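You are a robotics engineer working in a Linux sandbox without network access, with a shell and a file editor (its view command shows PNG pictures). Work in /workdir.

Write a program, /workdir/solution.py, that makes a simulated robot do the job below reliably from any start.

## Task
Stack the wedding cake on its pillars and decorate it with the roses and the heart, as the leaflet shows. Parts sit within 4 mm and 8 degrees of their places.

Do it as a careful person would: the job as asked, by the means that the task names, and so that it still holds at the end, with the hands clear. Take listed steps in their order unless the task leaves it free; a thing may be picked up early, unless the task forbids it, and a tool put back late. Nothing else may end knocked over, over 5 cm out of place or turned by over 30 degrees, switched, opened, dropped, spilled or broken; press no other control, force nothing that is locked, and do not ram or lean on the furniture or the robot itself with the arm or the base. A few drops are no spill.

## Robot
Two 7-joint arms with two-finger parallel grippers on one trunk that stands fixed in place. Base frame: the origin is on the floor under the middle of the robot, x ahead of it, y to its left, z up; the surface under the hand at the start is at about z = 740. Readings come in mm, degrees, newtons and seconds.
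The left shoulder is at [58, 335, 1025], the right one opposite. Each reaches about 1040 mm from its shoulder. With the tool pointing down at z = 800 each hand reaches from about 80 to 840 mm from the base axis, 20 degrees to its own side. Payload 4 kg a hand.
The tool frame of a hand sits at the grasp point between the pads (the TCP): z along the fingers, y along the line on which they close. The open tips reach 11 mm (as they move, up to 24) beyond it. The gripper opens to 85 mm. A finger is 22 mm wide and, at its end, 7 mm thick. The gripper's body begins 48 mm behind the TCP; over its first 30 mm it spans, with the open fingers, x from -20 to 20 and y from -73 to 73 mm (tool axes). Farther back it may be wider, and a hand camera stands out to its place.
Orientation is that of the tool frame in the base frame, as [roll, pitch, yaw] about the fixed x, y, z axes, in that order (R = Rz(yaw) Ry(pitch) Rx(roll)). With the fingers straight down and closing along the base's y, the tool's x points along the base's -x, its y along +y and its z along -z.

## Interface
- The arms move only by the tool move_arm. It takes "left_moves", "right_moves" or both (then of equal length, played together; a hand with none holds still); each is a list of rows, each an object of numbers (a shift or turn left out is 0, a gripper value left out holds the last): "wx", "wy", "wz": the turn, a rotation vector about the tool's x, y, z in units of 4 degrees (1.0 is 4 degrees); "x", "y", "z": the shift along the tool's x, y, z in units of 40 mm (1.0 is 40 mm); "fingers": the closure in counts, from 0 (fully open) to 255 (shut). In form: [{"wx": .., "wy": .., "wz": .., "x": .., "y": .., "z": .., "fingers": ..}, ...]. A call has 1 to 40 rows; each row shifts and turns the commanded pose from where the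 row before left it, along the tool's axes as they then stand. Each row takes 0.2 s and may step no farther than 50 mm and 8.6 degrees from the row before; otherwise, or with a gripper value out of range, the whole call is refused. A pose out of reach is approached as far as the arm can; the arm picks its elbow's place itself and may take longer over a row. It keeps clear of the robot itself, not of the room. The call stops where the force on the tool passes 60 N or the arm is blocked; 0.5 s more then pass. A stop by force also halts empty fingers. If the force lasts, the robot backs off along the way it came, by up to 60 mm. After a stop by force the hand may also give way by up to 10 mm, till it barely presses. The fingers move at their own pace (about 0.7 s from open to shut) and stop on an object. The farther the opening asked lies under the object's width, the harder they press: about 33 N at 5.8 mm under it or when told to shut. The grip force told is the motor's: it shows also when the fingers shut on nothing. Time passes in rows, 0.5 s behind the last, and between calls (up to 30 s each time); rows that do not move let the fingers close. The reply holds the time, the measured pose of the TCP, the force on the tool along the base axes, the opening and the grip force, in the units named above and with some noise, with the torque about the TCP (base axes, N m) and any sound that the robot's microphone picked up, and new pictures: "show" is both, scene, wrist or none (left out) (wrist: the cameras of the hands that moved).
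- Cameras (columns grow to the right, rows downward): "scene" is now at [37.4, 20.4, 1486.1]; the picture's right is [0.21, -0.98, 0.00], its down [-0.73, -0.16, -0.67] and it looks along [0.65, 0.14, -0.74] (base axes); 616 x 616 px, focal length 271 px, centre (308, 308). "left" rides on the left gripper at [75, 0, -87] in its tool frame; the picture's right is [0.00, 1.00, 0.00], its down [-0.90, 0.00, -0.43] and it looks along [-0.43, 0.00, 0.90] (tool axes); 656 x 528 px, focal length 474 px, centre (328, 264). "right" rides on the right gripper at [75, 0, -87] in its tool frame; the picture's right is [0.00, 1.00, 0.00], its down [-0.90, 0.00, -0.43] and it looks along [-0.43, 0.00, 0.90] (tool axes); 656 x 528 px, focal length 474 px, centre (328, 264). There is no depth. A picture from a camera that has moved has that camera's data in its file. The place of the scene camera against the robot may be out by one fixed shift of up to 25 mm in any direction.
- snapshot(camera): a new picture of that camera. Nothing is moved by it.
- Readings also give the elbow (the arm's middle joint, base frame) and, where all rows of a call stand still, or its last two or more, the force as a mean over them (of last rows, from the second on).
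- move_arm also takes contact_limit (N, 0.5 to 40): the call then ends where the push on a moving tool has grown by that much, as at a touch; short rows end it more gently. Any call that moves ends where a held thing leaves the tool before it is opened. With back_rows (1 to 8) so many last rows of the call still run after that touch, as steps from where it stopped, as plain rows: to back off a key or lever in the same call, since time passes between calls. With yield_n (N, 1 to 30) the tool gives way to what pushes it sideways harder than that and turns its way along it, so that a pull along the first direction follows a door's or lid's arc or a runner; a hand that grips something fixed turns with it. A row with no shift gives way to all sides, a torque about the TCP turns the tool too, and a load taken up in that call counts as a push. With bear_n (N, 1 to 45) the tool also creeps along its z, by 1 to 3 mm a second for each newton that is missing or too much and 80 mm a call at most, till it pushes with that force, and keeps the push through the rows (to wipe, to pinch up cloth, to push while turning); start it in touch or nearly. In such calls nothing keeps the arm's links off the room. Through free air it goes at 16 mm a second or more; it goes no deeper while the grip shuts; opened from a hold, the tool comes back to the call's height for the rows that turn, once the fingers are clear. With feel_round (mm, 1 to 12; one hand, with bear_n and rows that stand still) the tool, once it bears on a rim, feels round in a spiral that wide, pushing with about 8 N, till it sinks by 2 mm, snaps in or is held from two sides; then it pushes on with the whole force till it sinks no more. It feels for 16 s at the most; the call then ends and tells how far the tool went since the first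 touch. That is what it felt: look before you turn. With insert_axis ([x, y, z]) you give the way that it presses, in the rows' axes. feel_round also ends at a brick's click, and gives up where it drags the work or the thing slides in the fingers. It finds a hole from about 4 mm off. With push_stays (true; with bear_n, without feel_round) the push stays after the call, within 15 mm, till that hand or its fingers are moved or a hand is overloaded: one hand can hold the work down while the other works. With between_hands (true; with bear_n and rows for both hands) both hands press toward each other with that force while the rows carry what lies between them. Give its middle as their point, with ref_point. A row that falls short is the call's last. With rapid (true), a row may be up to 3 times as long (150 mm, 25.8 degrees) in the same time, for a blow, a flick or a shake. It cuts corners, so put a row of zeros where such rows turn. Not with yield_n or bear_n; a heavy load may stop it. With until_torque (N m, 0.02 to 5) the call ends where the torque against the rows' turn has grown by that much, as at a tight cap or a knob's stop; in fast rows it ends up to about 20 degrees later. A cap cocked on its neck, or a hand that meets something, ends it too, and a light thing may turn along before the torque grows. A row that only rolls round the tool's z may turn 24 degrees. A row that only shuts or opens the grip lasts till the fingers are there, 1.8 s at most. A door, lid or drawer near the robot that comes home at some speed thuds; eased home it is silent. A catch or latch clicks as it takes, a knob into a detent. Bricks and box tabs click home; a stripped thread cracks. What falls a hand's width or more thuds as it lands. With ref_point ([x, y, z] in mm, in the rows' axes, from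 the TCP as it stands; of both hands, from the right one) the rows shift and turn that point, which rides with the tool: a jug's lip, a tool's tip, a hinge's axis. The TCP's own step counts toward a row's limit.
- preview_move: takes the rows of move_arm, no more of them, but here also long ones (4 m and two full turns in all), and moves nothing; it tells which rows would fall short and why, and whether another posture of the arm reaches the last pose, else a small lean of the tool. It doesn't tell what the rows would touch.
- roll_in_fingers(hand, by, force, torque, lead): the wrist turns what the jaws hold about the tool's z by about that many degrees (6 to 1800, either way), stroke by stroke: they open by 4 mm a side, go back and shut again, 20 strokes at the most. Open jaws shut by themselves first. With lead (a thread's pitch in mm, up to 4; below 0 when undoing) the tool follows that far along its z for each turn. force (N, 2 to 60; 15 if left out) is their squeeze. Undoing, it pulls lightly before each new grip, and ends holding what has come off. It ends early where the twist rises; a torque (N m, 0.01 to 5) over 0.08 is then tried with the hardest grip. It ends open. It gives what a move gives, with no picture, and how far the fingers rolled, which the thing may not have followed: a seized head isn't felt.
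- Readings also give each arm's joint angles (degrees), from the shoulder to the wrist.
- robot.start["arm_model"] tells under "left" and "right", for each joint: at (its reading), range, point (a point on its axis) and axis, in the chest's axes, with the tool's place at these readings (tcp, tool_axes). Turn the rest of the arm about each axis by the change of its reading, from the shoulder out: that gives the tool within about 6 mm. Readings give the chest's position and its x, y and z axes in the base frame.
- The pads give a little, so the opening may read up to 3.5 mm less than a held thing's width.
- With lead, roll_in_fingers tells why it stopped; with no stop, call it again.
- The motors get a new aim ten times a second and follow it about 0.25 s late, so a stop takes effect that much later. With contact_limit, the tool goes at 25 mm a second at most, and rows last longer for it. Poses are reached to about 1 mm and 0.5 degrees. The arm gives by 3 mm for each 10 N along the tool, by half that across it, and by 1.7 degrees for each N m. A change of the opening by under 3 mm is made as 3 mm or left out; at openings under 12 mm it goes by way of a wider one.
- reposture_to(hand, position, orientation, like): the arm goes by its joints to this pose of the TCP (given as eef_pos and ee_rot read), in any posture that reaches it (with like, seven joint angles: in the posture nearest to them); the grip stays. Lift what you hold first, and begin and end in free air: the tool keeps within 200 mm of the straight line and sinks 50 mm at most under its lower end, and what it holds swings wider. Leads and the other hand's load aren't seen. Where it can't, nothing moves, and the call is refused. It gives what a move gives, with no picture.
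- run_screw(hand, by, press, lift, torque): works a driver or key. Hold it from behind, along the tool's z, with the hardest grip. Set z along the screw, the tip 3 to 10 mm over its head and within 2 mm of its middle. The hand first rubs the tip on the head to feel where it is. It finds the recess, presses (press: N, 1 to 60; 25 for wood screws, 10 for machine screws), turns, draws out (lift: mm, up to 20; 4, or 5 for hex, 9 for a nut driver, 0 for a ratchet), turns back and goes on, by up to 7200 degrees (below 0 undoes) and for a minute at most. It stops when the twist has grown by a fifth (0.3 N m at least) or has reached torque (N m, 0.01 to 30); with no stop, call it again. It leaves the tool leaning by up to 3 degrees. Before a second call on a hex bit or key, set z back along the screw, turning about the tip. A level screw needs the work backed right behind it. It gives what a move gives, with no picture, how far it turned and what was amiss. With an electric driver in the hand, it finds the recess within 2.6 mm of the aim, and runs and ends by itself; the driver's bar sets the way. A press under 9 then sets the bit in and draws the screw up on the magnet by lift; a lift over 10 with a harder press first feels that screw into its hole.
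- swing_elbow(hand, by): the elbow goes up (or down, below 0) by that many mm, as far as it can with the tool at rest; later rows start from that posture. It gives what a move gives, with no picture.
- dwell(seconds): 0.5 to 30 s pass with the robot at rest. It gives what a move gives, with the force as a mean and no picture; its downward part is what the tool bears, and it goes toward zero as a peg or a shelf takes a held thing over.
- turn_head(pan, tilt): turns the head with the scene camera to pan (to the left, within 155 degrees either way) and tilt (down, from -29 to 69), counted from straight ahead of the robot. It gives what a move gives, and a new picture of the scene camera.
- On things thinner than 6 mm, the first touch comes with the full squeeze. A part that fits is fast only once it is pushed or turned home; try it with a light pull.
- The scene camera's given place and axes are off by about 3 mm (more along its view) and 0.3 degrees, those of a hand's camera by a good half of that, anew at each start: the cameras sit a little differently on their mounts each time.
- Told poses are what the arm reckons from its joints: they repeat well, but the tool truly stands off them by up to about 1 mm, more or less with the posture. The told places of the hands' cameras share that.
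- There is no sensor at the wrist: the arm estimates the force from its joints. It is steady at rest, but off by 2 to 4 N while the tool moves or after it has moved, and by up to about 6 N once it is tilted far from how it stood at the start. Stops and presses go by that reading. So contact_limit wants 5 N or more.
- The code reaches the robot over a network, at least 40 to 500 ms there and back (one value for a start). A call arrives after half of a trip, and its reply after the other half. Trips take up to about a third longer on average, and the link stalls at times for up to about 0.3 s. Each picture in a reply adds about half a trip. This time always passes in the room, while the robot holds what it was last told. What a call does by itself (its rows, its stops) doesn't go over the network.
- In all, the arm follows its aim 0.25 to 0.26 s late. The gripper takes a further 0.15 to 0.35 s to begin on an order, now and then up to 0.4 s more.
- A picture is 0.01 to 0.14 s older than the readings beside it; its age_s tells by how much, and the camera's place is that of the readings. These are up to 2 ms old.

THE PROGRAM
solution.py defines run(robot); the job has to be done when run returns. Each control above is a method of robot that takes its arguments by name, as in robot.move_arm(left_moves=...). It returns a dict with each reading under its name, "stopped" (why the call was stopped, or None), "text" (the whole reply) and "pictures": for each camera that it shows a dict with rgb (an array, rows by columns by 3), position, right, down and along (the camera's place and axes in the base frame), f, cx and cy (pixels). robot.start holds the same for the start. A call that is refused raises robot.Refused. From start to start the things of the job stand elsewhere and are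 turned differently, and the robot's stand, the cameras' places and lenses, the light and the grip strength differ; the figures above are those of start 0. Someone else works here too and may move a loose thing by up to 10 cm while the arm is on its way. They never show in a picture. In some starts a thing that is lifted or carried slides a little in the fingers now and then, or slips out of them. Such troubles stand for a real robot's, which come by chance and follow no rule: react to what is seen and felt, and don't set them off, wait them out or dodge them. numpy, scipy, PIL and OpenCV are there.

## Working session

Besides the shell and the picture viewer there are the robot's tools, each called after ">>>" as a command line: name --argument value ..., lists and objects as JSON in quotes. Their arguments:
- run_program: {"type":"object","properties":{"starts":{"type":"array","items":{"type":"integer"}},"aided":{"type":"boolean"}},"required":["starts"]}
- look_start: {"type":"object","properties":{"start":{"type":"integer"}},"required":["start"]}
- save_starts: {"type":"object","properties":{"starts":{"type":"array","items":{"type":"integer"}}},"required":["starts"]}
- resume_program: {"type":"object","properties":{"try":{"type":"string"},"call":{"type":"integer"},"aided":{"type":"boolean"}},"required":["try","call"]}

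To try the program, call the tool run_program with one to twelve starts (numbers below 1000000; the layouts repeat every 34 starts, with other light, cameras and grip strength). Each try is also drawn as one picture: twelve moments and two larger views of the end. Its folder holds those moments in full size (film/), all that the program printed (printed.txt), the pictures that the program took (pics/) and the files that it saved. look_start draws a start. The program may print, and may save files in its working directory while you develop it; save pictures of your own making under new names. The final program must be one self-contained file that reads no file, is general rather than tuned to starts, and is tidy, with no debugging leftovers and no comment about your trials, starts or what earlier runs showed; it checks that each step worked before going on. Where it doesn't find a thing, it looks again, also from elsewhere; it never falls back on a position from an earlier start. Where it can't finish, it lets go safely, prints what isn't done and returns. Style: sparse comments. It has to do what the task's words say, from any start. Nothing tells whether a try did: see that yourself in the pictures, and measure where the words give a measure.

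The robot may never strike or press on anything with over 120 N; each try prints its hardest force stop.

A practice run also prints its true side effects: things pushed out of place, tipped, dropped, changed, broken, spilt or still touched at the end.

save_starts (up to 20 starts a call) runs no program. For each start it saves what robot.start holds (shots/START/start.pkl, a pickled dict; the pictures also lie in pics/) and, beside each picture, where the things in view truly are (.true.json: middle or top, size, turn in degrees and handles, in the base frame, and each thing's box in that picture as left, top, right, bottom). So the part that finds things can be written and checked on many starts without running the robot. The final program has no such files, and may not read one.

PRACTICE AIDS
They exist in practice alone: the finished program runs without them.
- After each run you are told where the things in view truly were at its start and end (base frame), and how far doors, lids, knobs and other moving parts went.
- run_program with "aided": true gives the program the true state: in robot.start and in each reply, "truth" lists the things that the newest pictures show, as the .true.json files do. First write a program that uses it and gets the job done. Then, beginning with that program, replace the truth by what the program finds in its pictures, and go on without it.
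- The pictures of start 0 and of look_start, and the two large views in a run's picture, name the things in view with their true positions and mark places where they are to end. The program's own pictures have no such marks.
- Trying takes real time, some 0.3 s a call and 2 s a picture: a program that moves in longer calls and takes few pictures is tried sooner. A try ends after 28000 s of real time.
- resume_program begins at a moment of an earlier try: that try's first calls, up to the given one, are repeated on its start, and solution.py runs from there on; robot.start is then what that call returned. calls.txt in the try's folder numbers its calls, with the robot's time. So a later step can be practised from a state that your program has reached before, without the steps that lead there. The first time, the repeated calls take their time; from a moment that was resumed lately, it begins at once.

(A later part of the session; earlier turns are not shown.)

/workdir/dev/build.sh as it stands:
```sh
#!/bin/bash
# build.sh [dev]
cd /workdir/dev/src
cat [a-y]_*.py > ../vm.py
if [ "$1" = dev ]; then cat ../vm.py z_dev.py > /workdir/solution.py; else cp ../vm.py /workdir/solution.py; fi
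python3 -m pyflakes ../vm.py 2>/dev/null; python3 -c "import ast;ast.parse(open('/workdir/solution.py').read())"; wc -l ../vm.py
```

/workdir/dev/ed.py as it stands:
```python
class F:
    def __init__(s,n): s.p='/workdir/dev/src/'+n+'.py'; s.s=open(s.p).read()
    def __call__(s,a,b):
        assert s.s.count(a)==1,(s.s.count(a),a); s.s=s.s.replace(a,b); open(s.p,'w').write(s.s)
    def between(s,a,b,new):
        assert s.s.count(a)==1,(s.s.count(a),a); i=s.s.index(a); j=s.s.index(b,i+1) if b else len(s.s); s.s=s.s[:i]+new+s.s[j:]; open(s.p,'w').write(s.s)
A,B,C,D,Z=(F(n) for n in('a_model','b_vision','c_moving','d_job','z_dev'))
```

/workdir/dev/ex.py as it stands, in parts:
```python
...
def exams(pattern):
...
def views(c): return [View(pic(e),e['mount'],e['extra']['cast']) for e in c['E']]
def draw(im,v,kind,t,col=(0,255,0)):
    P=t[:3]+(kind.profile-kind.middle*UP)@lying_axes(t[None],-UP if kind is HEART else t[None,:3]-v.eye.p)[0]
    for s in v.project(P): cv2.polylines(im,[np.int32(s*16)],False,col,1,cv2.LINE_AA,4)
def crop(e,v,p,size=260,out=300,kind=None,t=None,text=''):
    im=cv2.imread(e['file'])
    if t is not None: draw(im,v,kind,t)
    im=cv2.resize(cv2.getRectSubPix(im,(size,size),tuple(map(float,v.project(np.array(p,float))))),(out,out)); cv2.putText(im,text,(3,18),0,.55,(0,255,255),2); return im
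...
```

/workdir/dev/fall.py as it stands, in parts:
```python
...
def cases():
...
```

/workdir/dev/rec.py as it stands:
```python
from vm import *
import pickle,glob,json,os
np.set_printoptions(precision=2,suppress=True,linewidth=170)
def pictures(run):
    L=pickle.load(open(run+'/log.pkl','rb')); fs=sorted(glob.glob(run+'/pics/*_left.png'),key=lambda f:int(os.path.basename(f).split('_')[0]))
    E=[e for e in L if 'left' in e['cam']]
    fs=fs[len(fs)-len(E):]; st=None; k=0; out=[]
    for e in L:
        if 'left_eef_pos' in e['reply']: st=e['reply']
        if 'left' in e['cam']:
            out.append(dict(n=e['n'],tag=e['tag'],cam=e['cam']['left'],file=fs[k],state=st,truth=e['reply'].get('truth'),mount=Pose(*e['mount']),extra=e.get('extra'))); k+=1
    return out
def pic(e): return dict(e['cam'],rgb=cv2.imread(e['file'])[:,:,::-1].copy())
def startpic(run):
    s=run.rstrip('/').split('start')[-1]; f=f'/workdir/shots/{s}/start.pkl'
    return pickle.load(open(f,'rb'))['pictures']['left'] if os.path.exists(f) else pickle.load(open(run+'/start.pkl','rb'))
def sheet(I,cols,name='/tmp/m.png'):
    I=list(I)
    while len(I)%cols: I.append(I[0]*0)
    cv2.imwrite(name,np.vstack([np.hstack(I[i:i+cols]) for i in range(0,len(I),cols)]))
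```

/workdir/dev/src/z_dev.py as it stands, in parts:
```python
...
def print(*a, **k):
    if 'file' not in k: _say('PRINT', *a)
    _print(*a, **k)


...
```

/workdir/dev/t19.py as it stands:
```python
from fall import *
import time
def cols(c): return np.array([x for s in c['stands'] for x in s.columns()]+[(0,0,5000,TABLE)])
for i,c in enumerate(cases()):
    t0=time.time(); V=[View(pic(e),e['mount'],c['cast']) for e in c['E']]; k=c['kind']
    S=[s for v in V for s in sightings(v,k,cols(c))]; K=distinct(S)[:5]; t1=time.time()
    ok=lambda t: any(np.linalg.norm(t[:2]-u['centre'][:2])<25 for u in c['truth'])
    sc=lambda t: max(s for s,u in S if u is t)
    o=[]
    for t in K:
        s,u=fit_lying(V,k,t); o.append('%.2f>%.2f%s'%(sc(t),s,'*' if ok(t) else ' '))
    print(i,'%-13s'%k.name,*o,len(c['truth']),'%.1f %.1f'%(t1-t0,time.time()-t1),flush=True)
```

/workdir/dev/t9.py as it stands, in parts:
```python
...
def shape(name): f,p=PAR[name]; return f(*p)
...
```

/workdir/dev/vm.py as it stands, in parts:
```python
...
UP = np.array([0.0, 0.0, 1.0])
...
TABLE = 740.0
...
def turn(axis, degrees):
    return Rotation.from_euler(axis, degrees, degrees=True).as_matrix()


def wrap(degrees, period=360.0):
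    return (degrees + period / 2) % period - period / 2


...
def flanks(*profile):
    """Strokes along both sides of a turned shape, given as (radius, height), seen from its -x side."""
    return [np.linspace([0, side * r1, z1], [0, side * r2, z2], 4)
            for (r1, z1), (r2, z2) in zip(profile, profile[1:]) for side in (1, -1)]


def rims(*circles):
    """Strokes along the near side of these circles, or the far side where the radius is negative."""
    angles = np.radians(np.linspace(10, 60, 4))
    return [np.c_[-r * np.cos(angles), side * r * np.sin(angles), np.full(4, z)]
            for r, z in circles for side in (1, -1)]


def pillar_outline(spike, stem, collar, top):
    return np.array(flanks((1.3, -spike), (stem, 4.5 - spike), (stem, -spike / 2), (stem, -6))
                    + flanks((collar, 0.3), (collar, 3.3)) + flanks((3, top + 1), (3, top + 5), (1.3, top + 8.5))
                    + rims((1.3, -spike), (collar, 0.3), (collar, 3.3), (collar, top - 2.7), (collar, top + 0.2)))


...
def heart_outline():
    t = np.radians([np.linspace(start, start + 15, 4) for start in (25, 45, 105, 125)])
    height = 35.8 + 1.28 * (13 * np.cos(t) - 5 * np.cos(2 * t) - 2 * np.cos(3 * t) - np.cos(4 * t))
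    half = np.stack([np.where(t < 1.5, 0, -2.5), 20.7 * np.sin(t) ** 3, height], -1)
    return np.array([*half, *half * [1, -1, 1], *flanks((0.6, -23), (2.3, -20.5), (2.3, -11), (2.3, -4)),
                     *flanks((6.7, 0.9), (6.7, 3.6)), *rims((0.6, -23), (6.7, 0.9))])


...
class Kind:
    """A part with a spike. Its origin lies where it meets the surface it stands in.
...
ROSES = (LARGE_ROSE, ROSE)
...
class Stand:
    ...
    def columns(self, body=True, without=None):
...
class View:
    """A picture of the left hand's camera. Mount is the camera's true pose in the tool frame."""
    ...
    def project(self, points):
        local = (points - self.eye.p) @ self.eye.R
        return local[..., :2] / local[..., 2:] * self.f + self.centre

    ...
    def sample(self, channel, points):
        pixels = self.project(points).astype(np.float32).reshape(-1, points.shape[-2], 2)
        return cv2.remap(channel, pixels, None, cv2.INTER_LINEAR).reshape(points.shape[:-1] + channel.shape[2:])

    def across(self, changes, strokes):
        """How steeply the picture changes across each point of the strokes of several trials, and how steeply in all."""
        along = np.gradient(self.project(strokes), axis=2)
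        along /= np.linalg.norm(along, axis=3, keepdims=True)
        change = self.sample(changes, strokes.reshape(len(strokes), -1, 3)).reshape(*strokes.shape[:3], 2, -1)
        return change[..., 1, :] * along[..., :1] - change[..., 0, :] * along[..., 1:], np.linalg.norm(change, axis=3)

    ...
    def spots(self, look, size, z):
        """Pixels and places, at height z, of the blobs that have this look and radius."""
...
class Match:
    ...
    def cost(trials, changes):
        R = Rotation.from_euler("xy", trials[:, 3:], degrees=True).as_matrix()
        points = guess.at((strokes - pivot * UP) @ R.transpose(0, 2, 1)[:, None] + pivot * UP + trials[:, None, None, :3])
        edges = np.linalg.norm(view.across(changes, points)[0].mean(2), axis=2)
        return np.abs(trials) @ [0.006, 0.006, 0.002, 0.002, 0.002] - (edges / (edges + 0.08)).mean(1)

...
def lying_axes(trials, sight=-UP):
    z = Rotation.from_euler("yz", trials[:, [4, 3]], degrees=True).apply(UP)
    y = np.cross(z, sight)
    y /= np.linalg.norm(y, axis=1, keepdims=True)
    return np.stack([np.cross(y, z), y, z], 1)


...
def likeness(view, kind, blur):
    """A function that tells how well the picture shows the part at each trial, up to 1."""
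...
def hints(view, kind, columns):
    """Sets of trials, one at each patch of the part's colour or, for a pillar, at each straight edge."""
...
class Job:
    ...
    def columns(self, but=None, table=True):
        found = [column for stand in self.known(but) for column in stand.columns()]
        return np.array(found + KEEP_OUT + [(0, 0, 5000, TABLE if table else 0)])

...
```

View /tmp/m.png

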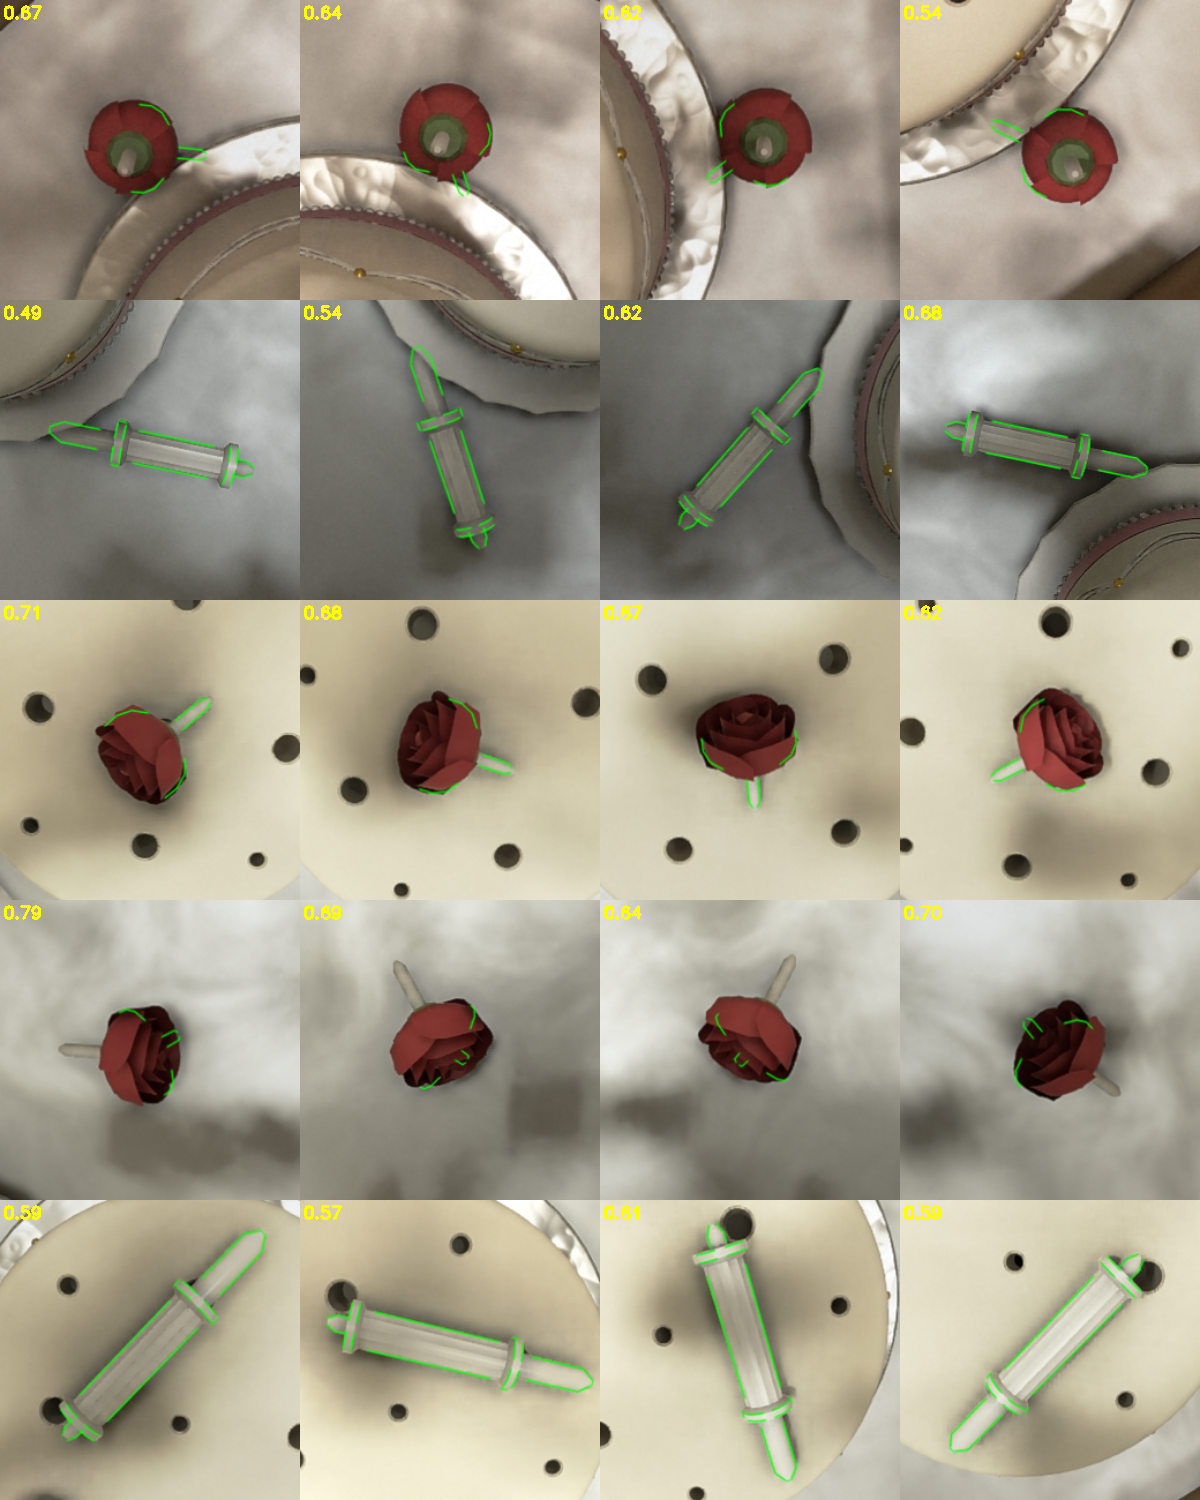

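```bash
cd /workdir/dev; cat > t21.py <<'E'
from t20 import *
I=[]
for c in exams('036_start5'):
    if c['n'] in (97,124):
        V=views(c); k=c['kind']; u=c['truth'][0]; k.profile=np.array([*k.profile,*k.outline])
        h=u['yaw']+90 if c['n']==124 else 0; z=turn('z',h)@turn('y',u['tilt'])@UP
        t=np.r_[u['centre']+z*(k.middle-1),h,u['tilt']]; print(t,u)
        for e,v in list(zip(c['E'],V)):
            im=cv2.resize(cv2.imread(e['file']),None,fx=3,fy=3,interpolation=cv2.INTER_CUBIC)
            P=t[:3]+(k.profile-k.middle*UP)@lying_axes(t[None],t[None,:3]-v.eye.p)[0]
            for s in v.project(P): cv2.polylines(im,[np.int32((s*3+1)*16)],False,(0,255,0),1,cv2.LINE_AA,4)
            I.append(cv2.getRectSubPix(im,(420,420),tuple(map(float,v.project(np.array(u['centre']))*3))))
sheet(I,4)
E
python3 t21.py
```

```text
[666.23 170.   839.48   0.    64.  ] {'name': 'large sugar rose', 'centre': [655.0, 170.0, 834.0], 'size': [35.0, 35.0, 50.0], 'yaw': -86.0, 'tilt': 64, 'foot_top_z': [805.0, 863.0]}
[387.24 436.97 757.48 127.    64.  ] {'name': 'large sugar rose', 'centre': [394.0, 428.0, 752.0], 'size': [35.0, 35.0, 50.0], 'yaw': 37.0, 'tilt': 64, 'foot_top_z': [722.0, 782.0]}
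```

View /tmp/m.png

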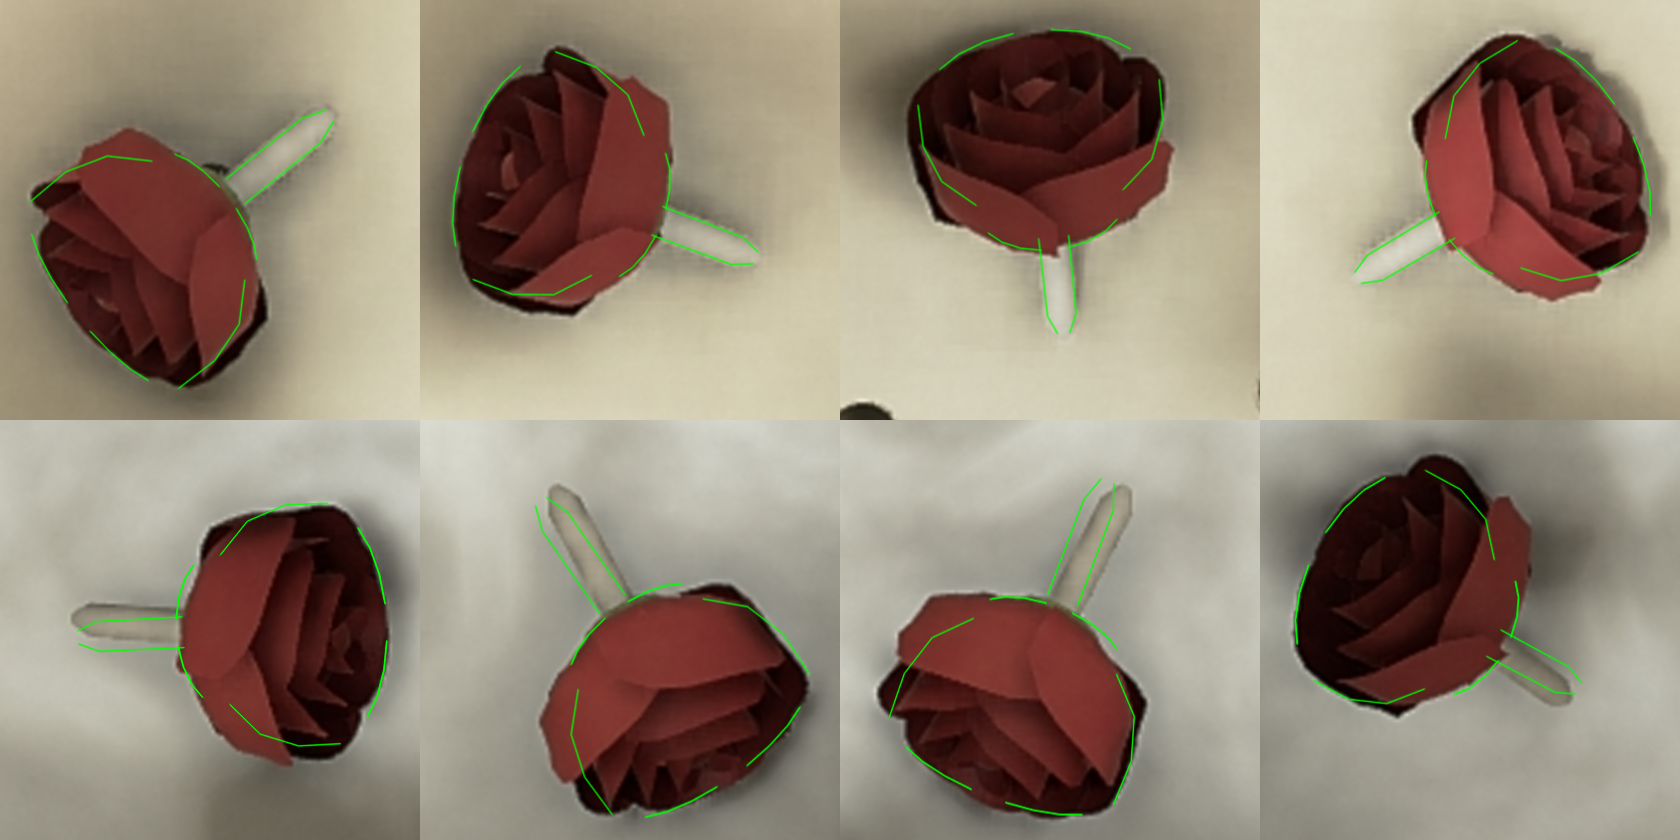

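```bash
cd /workdir/dev; python3 - <<'E'
from ed import *
A.between('def pillar_shading','def heart_outline','')
A('''    """A part with a spike. Its origin lies where it meets the surface it stands in.
    The outline shows when it is in the fingers, the profile when it lies."""''','''    """A part with a spike. Its origin lies where it meets the surface it stands in."""''')
A('''    profile: np.ndarray
''','')
A('''    @property
    def middle(self):''','''    @cached_property
    def whole_outline(self):
        """The outline with what does not show in the fingers: a rose's spike or a pillar's shaft."""
        spike = flanks((1, -24), (2.3, -20), (2.3, -12), (2.3, -4))
        shaft = flanks(*((self.width / 2, z) for z in np.linspace(8, self.height - 16, 3)))
        return np.array([*self.outline, *(spike if self in ROSES else [] if self is HEART else shaft)])

    @property
    def middle(self):''')
A.between('LARGE_ROSE = Kind','ROSES = (','''LARGE_ROSE = Kind("large rose", 17.5, 26, 24, 3.0, 34, 48, ((15, 8.5, 10), (25, 9.5, 13.5)),
                  np.array(rims((11, 2.4), (-16, 22.4))))
ROSE = Kind("rose", 13.5, 22, 24, 3.0, 26.5, 40, ((15, 8.5, 10), (25, 9, 13)),
            np.array(rims((8.4, 2), (-12.4, 19))))
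LONG_PILLAR = Kind("long pillar", 10, 73, 32, 5.3, 14.6, 32, ((35, 11, 31), (28, 9, 26), (43, 11, 37)),
                   pillar_outline(32, 4.6, 10, 65))
SHORT_PILLAR = Kind("short pillar", 8.5, 53, 24, 4.5, 12, 28, ((35, 8, 18), (26, 5.5, 13.5), (43, 8, 22)),
                    pillar_outline(24, 3.7, 8.2, 45))
HEART = Kind("heart", 20, 52, 23, 3.0, 41, 56, ((35, 14, 39), (45, 14, 43)), heart_outline())
''')
B.between('def slopes(channels, blur):','def best_trial','')
B.between('    def across(self, changes, strokes):','    def spots(','''    def slopes(self, blur, plain_roses=False):
        """How brightness and colour change to the right and downward."""
        channels = np.dstack([self.light, self.yellow + self.red])
        if plain_roses:
            channels[self.rosy > 0] = 3.8, 0.8
        smooth = cv2.GaussianBlur(channels, (0, 0), blur)
        return np.dstack([cv2.Sobel(smooth, -1, 1, 0), cv2.Sobel(smooth, -1, 0, 1)]) * blur / 3

    def on_edges(self, slopes, trials):
        """How well the strokes of each trial lie on edges in the picture, from 0 to 1."""
        along = np.gradient(self.project(trials), axis=2)
        along /= np.linalg.norm(along, axis=3, keepdims=True)
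        change = self.sample(slopes, trials.reshape(len(trials), -1, 3)).reshape(*trials.shape[:3], 4)
        edges = np.linalg.norm((change[..., :2] * along[..., 1:] - change[..., 2:] * along[..., :1]).mean(2), axis=2)
        return (edges / (edges + 0.08)).mean(1)

    @cached_property
    def rosy(self):
        return cv2.morphologyEx(np.uint8(self.red > 0.24), cv2.MORPH_CLOSE, np.ones((3, 3), np.uint8))

    @cached_property
    def blobs(self):
        around = cv2.morphologyEx(self.light, cv2.MORPH_CLOSE, np.ones((55, 55), np.uint8))
        golden = cv2.morphologyEx(self.yellow, cv2.MORPH_TOPHAT, np.ones((33, 33), np.uint8))
        return {"dark": blobs((self.light < around - 0.53) & (self.red < 0.2), 6, 2500),
                "gold": blobs((golden > 0.21) & (self.light > np.log(38)), 3, 900),
                "red": blobs(self.rosy, 80, 40000)}

''')
B('def cost(trials, changes):','def cost(trials, slopes):')
B('''        edges = np.linalg.norm(view.across(changes, points)[0].mean(2), axis=2)
''','')
B('0.002] - (edges / (edges + 0.08)).mean(1)','0.002] - view.on_edges(slopes, points)')
B('soft, sharp = (slopes(np.dstack([view.light, view.yellow + view.red]), blur) for blur in (1.6, 0.8))','soft, sharp = view.slopes(1.6), view.slopes(0.8)')
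B.between('def likeness(','def resting','''def likeness(view, kind, blur):
    """A function that tells how well the picture shows the part at each trial."""
    def score(trials):
        axes = lying_axes(trials, -UP if kind is HEART else trials[:, :3] - view.eye.p)
        return view.on_edges(slopes, trials[:, None, None, :3] + (kind.whole_outline - kind.middle * UP) @ axes[:, None])

    slopes = view.slopes(blur, plain_roses=True)
    return score


''')
B('np.uint8(view.yellow > 0.5 if kind is HEART else view.red > 0.24)','np.uint8(view.yellow > 0.5) if kind is HEART else view.rosy')
B('[90, 70, 40])','[90] if kind is HEART else [40, 66, 88, 150, 178])')
B('((3.5, [12, 12, 16, 20, 30]), (1.2, [3, 3, 3, 5, 8]))','((2.5, [8, 8, 8, 15, 25]), (0.8, [2, 2, 2, 4, 6]))')
E
./build.sh; sed -i 's/kind.profile/kind.whole_outline/' ex.py; sed -i 's/s,u=fit_lying(V,k,t); o.append(.*/o.append("%.2f%s"%(sc(t),"*" if ok(t) else " "))/' t19.py; time python3 t19.py; python3 ex.py
```

```text
1445 ../vm.py
0 rose          1 0.1 0.0
1 rose          0.79* 0.74* 2 0.3 0.0
2 long pillar   0.71  0.70  0.67  0.66  0.65* 1 1.9 0.0
3 short pillar  0.75  0.71  0.69  0.69  0.69* 1 2.3 0.0
4 short pillar  0.75* 0.74  0.72  0.71  0.70  2 2.9 0.0
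5 heart         0.61  0 0.1 0.0
6 rose          0.83* 1 0.2 0.0
7 rose          0.82* 0.79* 2 0.3 0.0
8 long pillar   0.71* 0.68  0.65  0.63  0.61  1 1.4 0.0
9 long pillar   0.72* 0.68  0.67  0.67  0.67  2 1.3 0.0
10 short pillar  0.78  0.70* 0.69  0.67  0.65  1 2.1 0.0
11 short pillar  0.72  0.71  0.70* 0.70  0.70  2 2.8 0.0
12 heart         0.55  0.45  0 0.1 0.0
13 rose          0.82* 1 0.2 0.0
14 rose          0.80* 0.80* 2 0.3 0.0
15 short pillar  0.77* 0.76  0.73  0.73  0.73  1 2.4 0.0
16 short pillar  0.75* 0.73  0.71  0.70  0.70  2 3.3 0.0
17 heart         0.64  0 0.1 0.0
18 large rose    0.69* 1 0.2 0.0
19 long pillar   0.72* 0.69  0.66  0.65  0.65  1 2.1 0.0
20 long pillar   0.73* 0.67  0.66  0.66  0.63  2 1.9 0.0
21 short pillar  0.73  0.70  0.66  0.65  0.64  1 2.2 0.0
22 short pillar  0.69  0.66  0.65  0.64* 0.64  2 2.4 0.0
23 heart         0.63  0 0.1 0.0
24 rose          0.67  0 0.2 0.0
25 long pillar   0.73* 0.68  0.67  0.66  0.64  1 1.8 0.0
26 short pillar  0.75  0.72  0.71  0.66  0.66  1 2.7 0.0
27 short pillar  0.73  0.72  0.67  0.66  0.66  2 2.8 0.0
28 heart         0.51  0 0.1 0.0
29 rose          0.82* 1 0.2 0.0
30 long pillar   0.68  0.67  0.64  0.62  0.62  1 1.6 0.0
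31 short pillar  0.77  0.73  0.72  0.71  0.71  1 2.6 0.0
32 short pillar  0.75  0.74  0.72  0.71  0.69  2 2.5 0.0
33 heart         0.57  0 0.1 0.0
036_start14 94 large rose [650.52  47.47 766.59 112.25 190.94] [649.0, 53.0, 765.0] 180
/036_start2 220 short pillar [617.89 520.24 750.64 107.6   90.82] [617.0, 522.0, 748.0] 90
/036_start5 97 large rose [665.9  170.   839.26  -0.39  62.23] [655.0, 170.0, 834.0] 64
/036_start5 124 large rose [387.76 437.54 756.94 119.59  62.43] [394.0, 428.0, 752.0] 64
/036_start5 434 long pillar [644.54 136.22 829.86   7.73  86.84] [639.0, 136.0, 830.0] 88
real	0m46.652s
user	0m45.741s
sys	0m0.397s
```

View /tmp/m.png

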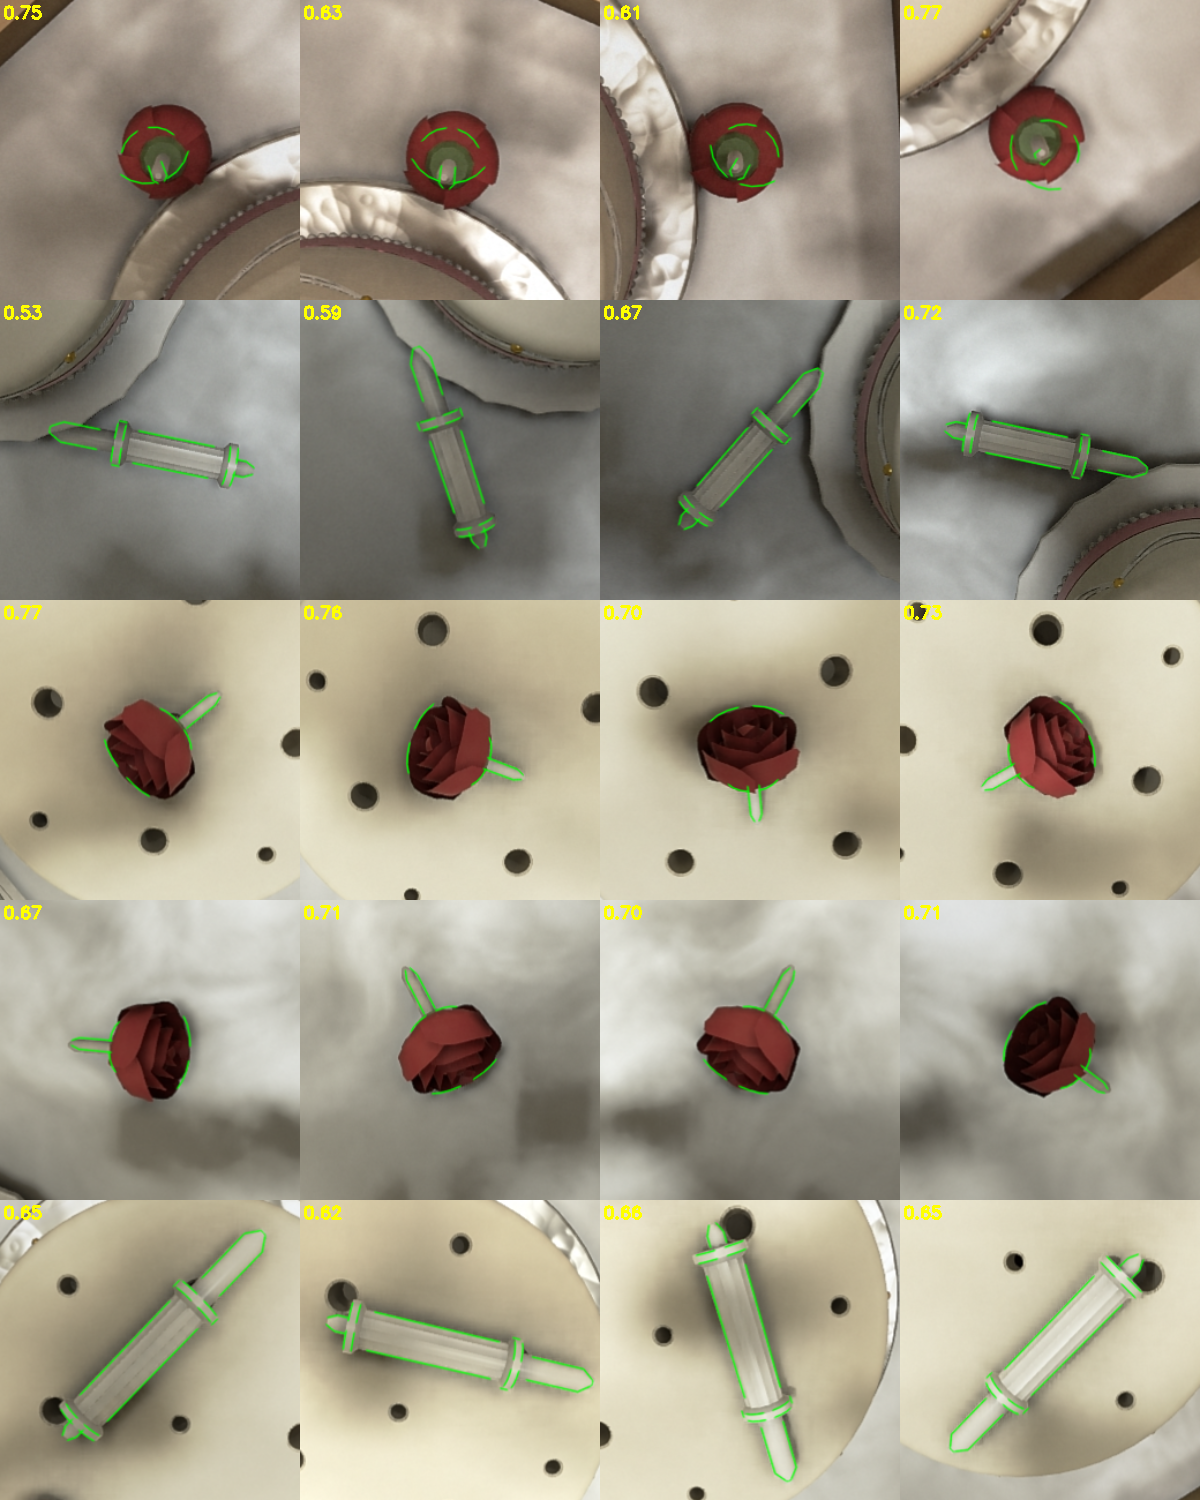

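```bash
cd /workdir/dev; cat > t22.py <<'E'
from fall import cases
from ex import *
import sys
def cols(c): return np.array([x for s in c['stands'] for x in s.columns()]+[(0,0,5000,TABLE)])
def pil(spike,stem,shaft,collar,top):
    return np.array(flanks((1.3,-spike),(stem,4.5-spike),(stem,-spike/2),(stem,-5))+flanks((collar,0.3),(collar,3.3))+flanks((shaft,8),(shaft,top/2),(shaft,top-8))+flanks((collar,top-2.7),(collar,top+.2)))*[1,.75,1]
SH={LONG_PILLAR:pil(32,4.6,7.3,10,65),SHORT_PILLAR:pil(24,3.7,6,8.2,45)}
def parts(v,sl,P):
    al=np.gradient(v.project(P),axis=2); al/=np.linalg.norm(al,axis=3,keepdims=True)
    ch=v.sample(sl,P.reshape(len(P),-1,3)).reshape(*P.shape[:3],4)
    return ch[...,2:]*al[...,:1]-ch[...,:2]*al[...,1:], ch[...,:2]*al[...,:1]+ch[...,2:]*al[...,1:]
def variants(v,sl,k,T):
    ax=lying_axes(T,T[:,:3]-v.eye.p)[:,None]; o={}
    X,L=parts(v,sl,T[:,None,None,:3]+(k.whole_outline-k.middle*UP)@ax)
    e=np.linalg.norm(X.mean(2),axis=2); a=np.linalg.norm(L,axis=3).mean(2); m=np.sqrt((X**2+L**2).sum(3)).mean(2)
    o['plain']=(e/(e+.08)).mean(1)
    o['tan.08']=((e-a)/(e+a+.08)).mean(1); o['tan.03']=((e-a)/(e+a+.03)).mean(1)
    o['mag.03']=(e/(m+.03)).mean(1); o['a2']=(e/(e+2*a+.03)).mean(1); o['a4']=(e/(e+4*a+.03)).mean(1)
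    s=(e/(e+2*a+.03)).reshape(len(T),-1,2); o['a2min']=s.min(2).mean(1)
    X,L=parts(v,sl,T[:,None,None,:3]+(SH[k]-k.middle*UP)@ax)
    s=(X[...,0]/(np.hypot(X[...,0],L[...,0])+.03)).mean(2).reshape(len(T),-1,2)*[1,-1]
    o['signed']=(s.min(2)+s.mean(2)).mean(1)/2
    o['both']=o['signed']+o['a2']
    return o
C=cases(); allT={}
for c in C:
    for t in c['truth']: allT.setdefault(c['run'],[]).append(np.array(t['centre']))
D=[]
for c in C:
    if 'pillar' not in c['kind'].name: continue
    for e in c['E']:
        v=View(pic(e),e['mount'],c['cast']); Ts=[]
        for p,T in hints(v,c['kind'],cols(c)):
            T[:,:3]=p+Rotation.from_euler('z',T[:,3:4],degrees=True).apply(T[:,:3]); Ts.append(T)
        T=np.vstack(Ts); u=c['truth'][-1]
        good=(np.linalg.norm(T[:,:2]-u['centre'][:2],axis=1)<16)&(np.abs(wrap(T[:,3]-u['yaw']-90,180))<8)
        far=np.min([np.linalg.norm(T[:,:2]-w[:2],axis=1) for w in allT[c['run']]],0)>45
        D.append((c['kind'],v,T,good,far))
for blur in (0.8,1.2):
    G={};F={}
    for k,v,T,good,far in D:
        sl=v.slopes(blur,True); R=[variants(v,sl,k,t) for t in np.array_split(T,len(T)//2000+1)]
        for n in R[0]:
            s=np.concatenate([r[n] for r in R])
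            if good.any(): G.setdefault(n,[]).append(s[good].max())
            F.setdefault(n,[]).append(s[far].max(initial=-1))
    for n in G:
        g,f=np.array(G[n]),np.array(F[n]); print(blur,'%-8s'%n,len(g),len(f),'true',np.quantile(g,[.1,.25,.5,.75]),'false',np.quantile(f,[.5,.75,.9,1]),'auc %.2f'%(g[:,None]>f).mean(),flush=True)
E
time python3 t22.py
```

```text
0.8 plain    34 38 true [0.47 0.51 0.55 0.63] false [0.62 0.66 0.69 0.72] auc 0.26
0.8 tan.08   34 38 true [0.13 0.19 0.26 0.3 ] false [0.23 0.23 0.24 0.28] auc 0.61
0.8 tan.03   34 38 true [0.15 0.24 0.31 0.35] false [0.26 0.27 0.29 0.33] auc 0.67
0.8 mag.03   34 38 true [0.54 0.59 0.64 0.69] false [0.63 0.65 0.66 0.71] auc 0.57
0.8 a2       34 38 true [0.38 0.43 0.48 0.51] false [0.45 0.46 0.47 0.51] auc 0.64
0.8 a4       34 38 true [0.29 0.34 0.39 0.41] false [0.36 0.37 0.39 0.43] auc 0.59
0.8 a2min    34 38 true [0.29 0.34 0.41 0.44] false [0.38 0.39 0.41 0.44] auc 0.59
0.8 signed   34 38 true [0.36 0.58 0.69 0.72] false [0.46 0.53 0.56 0.64] auc 0.83
0.8 both     34 38 true [0.63 0.96 1.06 1.16] false [0.79 0.89 0.92 1.  ] auc 0.82
1.2 plain    34 38 true [0.54 0.57 0.61 0.69] false [0.7  0.73 0.75 0.78] auc 0.20
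1.2 tan.08   34 38 true [0.13 0.2  0.27 0.31] false [0.26 0.28 0.29 0.3 ] auc 0.53
1.2 tan.03   34 38 true [0.15 0.24 0.3  0.35] false [0.3  0.31 0.32 0.34] auc 0.55
1.2 mag.03   34 38 true [0.57 0.63 0.67 0.71] false [0.68 0.69 0.71 0.74] auc 0.48
1.2 a2       34 38 true [0.39 0.45 0.49 0.52] false [0.49 0.5  0.51 0.53] auc 0.53
1.2 a4       34 38 true [0.3  0.34 0.39 0.42] false [0.39 0.4  0.42 0.45] auc 0.46
1.2 a2min    34 38 true [0.3  0.34 0.42 0.45] false [0.42 0.44 0.45 0.47] auc 0.45
1.2 signed   34 38 true [0.38 0.63 0.74 0.77] false [0.52 0.58 0.62 0.71] auc 0.81
1.2 both     34 38 true [0.65 1.01 1.13 1.21] false [0.86 0.96 1.02 1.07] auc 0.81
real	1m57.328s
user	1m54.145s
sys	0m3.103s
```

```bash
cd /workdir/dev; python3 - <<'E'
s=open('t22.py').read()
i=s.index('def variants'); j=s.index('C=cases()')
s=s[:i]+'''def variants(v,sl,k,T):
    ax=lying_axes(T,T[:,:3]-v.eye.p)[:,None]; o={}
    W=k.whole_outline; W=W[(W[...,0]==0).all(1)]
    for nm,S in (('all',W),('long',W[np.ptp(W[...,2],axis=1)>4.2])):
      def L(sc): return v.sample(sl,(T[:,None,None,:3]+(S*[1,sc,1]-k.middle*UP)@ax).reshape(len(T),-1,3)).reshape(len(T),-1,2,4)
      for a,b in ((0,.85),(0,1),(.4,1),(.5,1.1)):
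        r=L(a)-L(b)
        for K in (.04,.1):
          m=r.min(2); o[f'{nm} {a} {b} {K}']=(m/(abs(m)+K)).mean((1,2))
    return o
'''+s[j:]
s=s.replace('for blur in (0.8,1.2)','for blur in (0,)').replace('sl=v.slopes(blur,True)','sl=v.light').replace("'%-8s'","'%-20s'")
open('t23.py','w').write(s)
E
time python3 t23.py
```

```text
0 all 0 0.85 0.04      34 38 true [0.37 0.53 0.6  0.64] false [0.41 0.43 0.5  0.57] auc 0.85
0 all 0 0.85 0.1       34 38 true [0.27 0.41 0.46 0.5 ] false [0.29 0.35 0.39 0.5 ] auc 0.83
0 all 0 1 0.04         34 38 true [0.37 0.57 0.67 0.7 ] false [0.44 0.49 0.55 0.6 ] auc 0.84
0 all 0 1 0.1          34 38 true [0.26 0.45 0.54 0.58] false [0.35 0.39 0.45 0.54] auc 0.82
0 all 0.4 1 0.04       34 38 true [0.37 0.59 0.65 0.69] false [0.41 0.43 0.5  0.59] auc 0.87
0 all 0.4 1 0.1        34 38 true [0.27 0.45 0.52 0.55] false [0.3  0.33 0.38 0.51] auc 0.85
0 all 0.5 1.1 0.04     34 38 true [0.29 0.52 0.65 0.7 ] false [0.41 0.47 0.53 0.61] auc 0.82
0 all 0.5 1.1 0.1      34 38 true [0.21 0.39 0.53 0.58] false [0.3  0.36 0.41 0.51] auc 0.80
0 long 0 0.85 0.04     34 38 true [0.56 0.7  0.79 0.82] false [0.56 0.58 0.68 0.72] auc 0.87
0 long 0 0.85 0.1      34 38 true [0.4  0.51 0.62 0.65] false [0.39 0.45 0.55 0.61] auc 0.85
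0 long 0 1 0.04        34 38 true [0.53 0.78 0.84 0.86] false [0.57 0.66 0.7  0.75] auc 0.86
0 long 0 1 0.1         34 38 true [0.4  0.6  0.69 0.72] false [0.43 0.51 0.58 0.66] auc 0.84
0 long 0.4 1 0.04      34 38 true [0.5  0.78 0.82 0.84] false [0.53 0.61 0.66 0.78] auc 0.88
0 long 0.4 1 0.1       34 38 true [0.37 0.6  0.66 0.7 ] false [0.39 0.45 0.51 0.64] auc 0.86
0 long 0.5 1.1 0.04    34 38 true [0.42 0.74 0.84 0.87] false [0.55 0.61 0.67 0.81] auc 0.84
0 long 0.5 1.1 0.1     34 38 true [0.29 0.55 0.7  0.74] false [0.4  0.46 0.52 0.65] auc 0.83
real	1m44.227s
user	1m27.536s
sys	0m16.879s
```

```bash
cd /workdir/dev; python3 - <<'E'
from ex import *
I=[]
P=pictures('/workdir/runs/036_start2')
for e in P:
    if 95<e['n']<=105:
        im=cv2.imread(e['file']); cv2.putText(im,'2 c%d'%e['n'],(3,28),0,1,(0,255,255),2); I.append(im)
I=I[-2:]
for s,lo in ((9,718),(14,708)):
    P=pictures('/workdir/runs/036_start%d'%s); k=0
    for e in P:
        T=[t for t in e['truth'] if 'heart' in t['name']]
        if e['n']>lo+20 and T:
            v=View(pic(e),e['mount'],e['extra']['cast']); p=v.project(np.array(T[0]['centre']))
            if 60<p[0]<600 and 40<p[1]<400 and k<2:
                k+=1; print(s,e['n'],T[0]); im=cv2.imread(e['file']); cv2.circle(im,np.int32(p),50,(0,255,0),1); cv2.putText(im,'%d c%d'%(s,e['n']),(3,28),0,1,(0,255,255),2); I.append(im)
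sheet([cv2.resize(i,None,fx=.8,fy=.8) for i in I],3)
E
```

```text
(no output)
```

View /tmp/m.png

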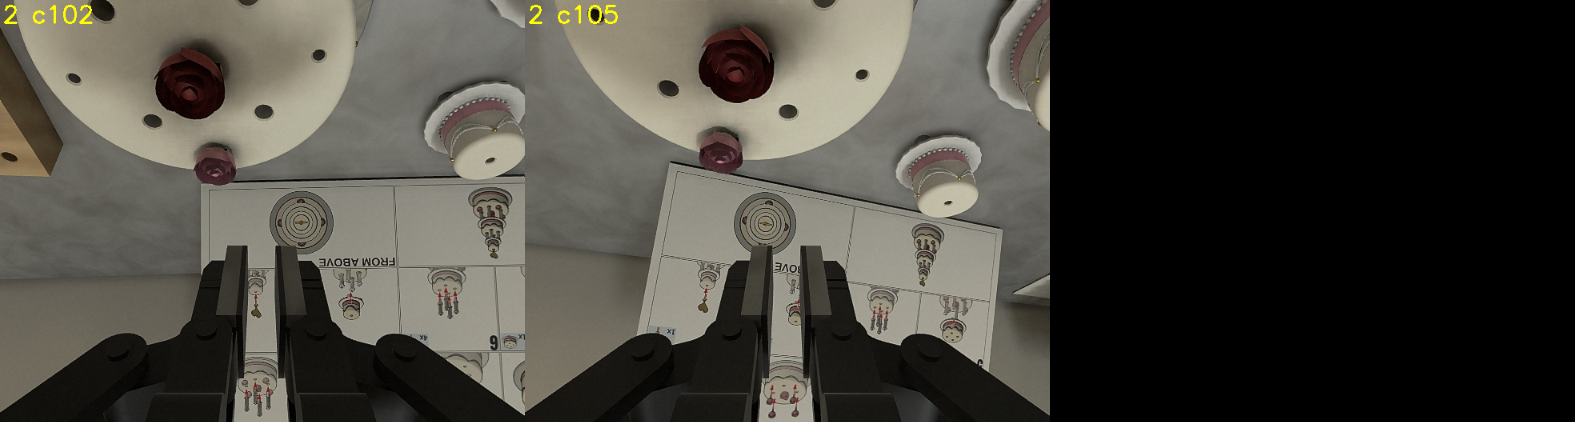

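```bash
cd /workdir/dev; python3 - <<'E'
from ex import *
I=[]
for s,lo,pt in ((9,740,[675,470,744]),(14,725,[740,358,746])):
    P=pictures('/workdir/runs/036_start%d'%s); R=[]
    for e in P:
        if e['n']>lo:
            v=View(pic(e),e['mount'],e['extra']['cast']); p=v.project(np.array(pt))
            if 90<p[0]<570 and 60<p[1]<380: R.append((np.linalg.norm(v.eye.p-pt),e,v))
    R.sort(key=lambda r:r[0])
    for d,e,v in R[:12:3]: I.append(crop(e,v,pt,360,400,text='%d c%d'%(s,e['n'])))
sheet(I,4)
E
```

```text
(no output)
```

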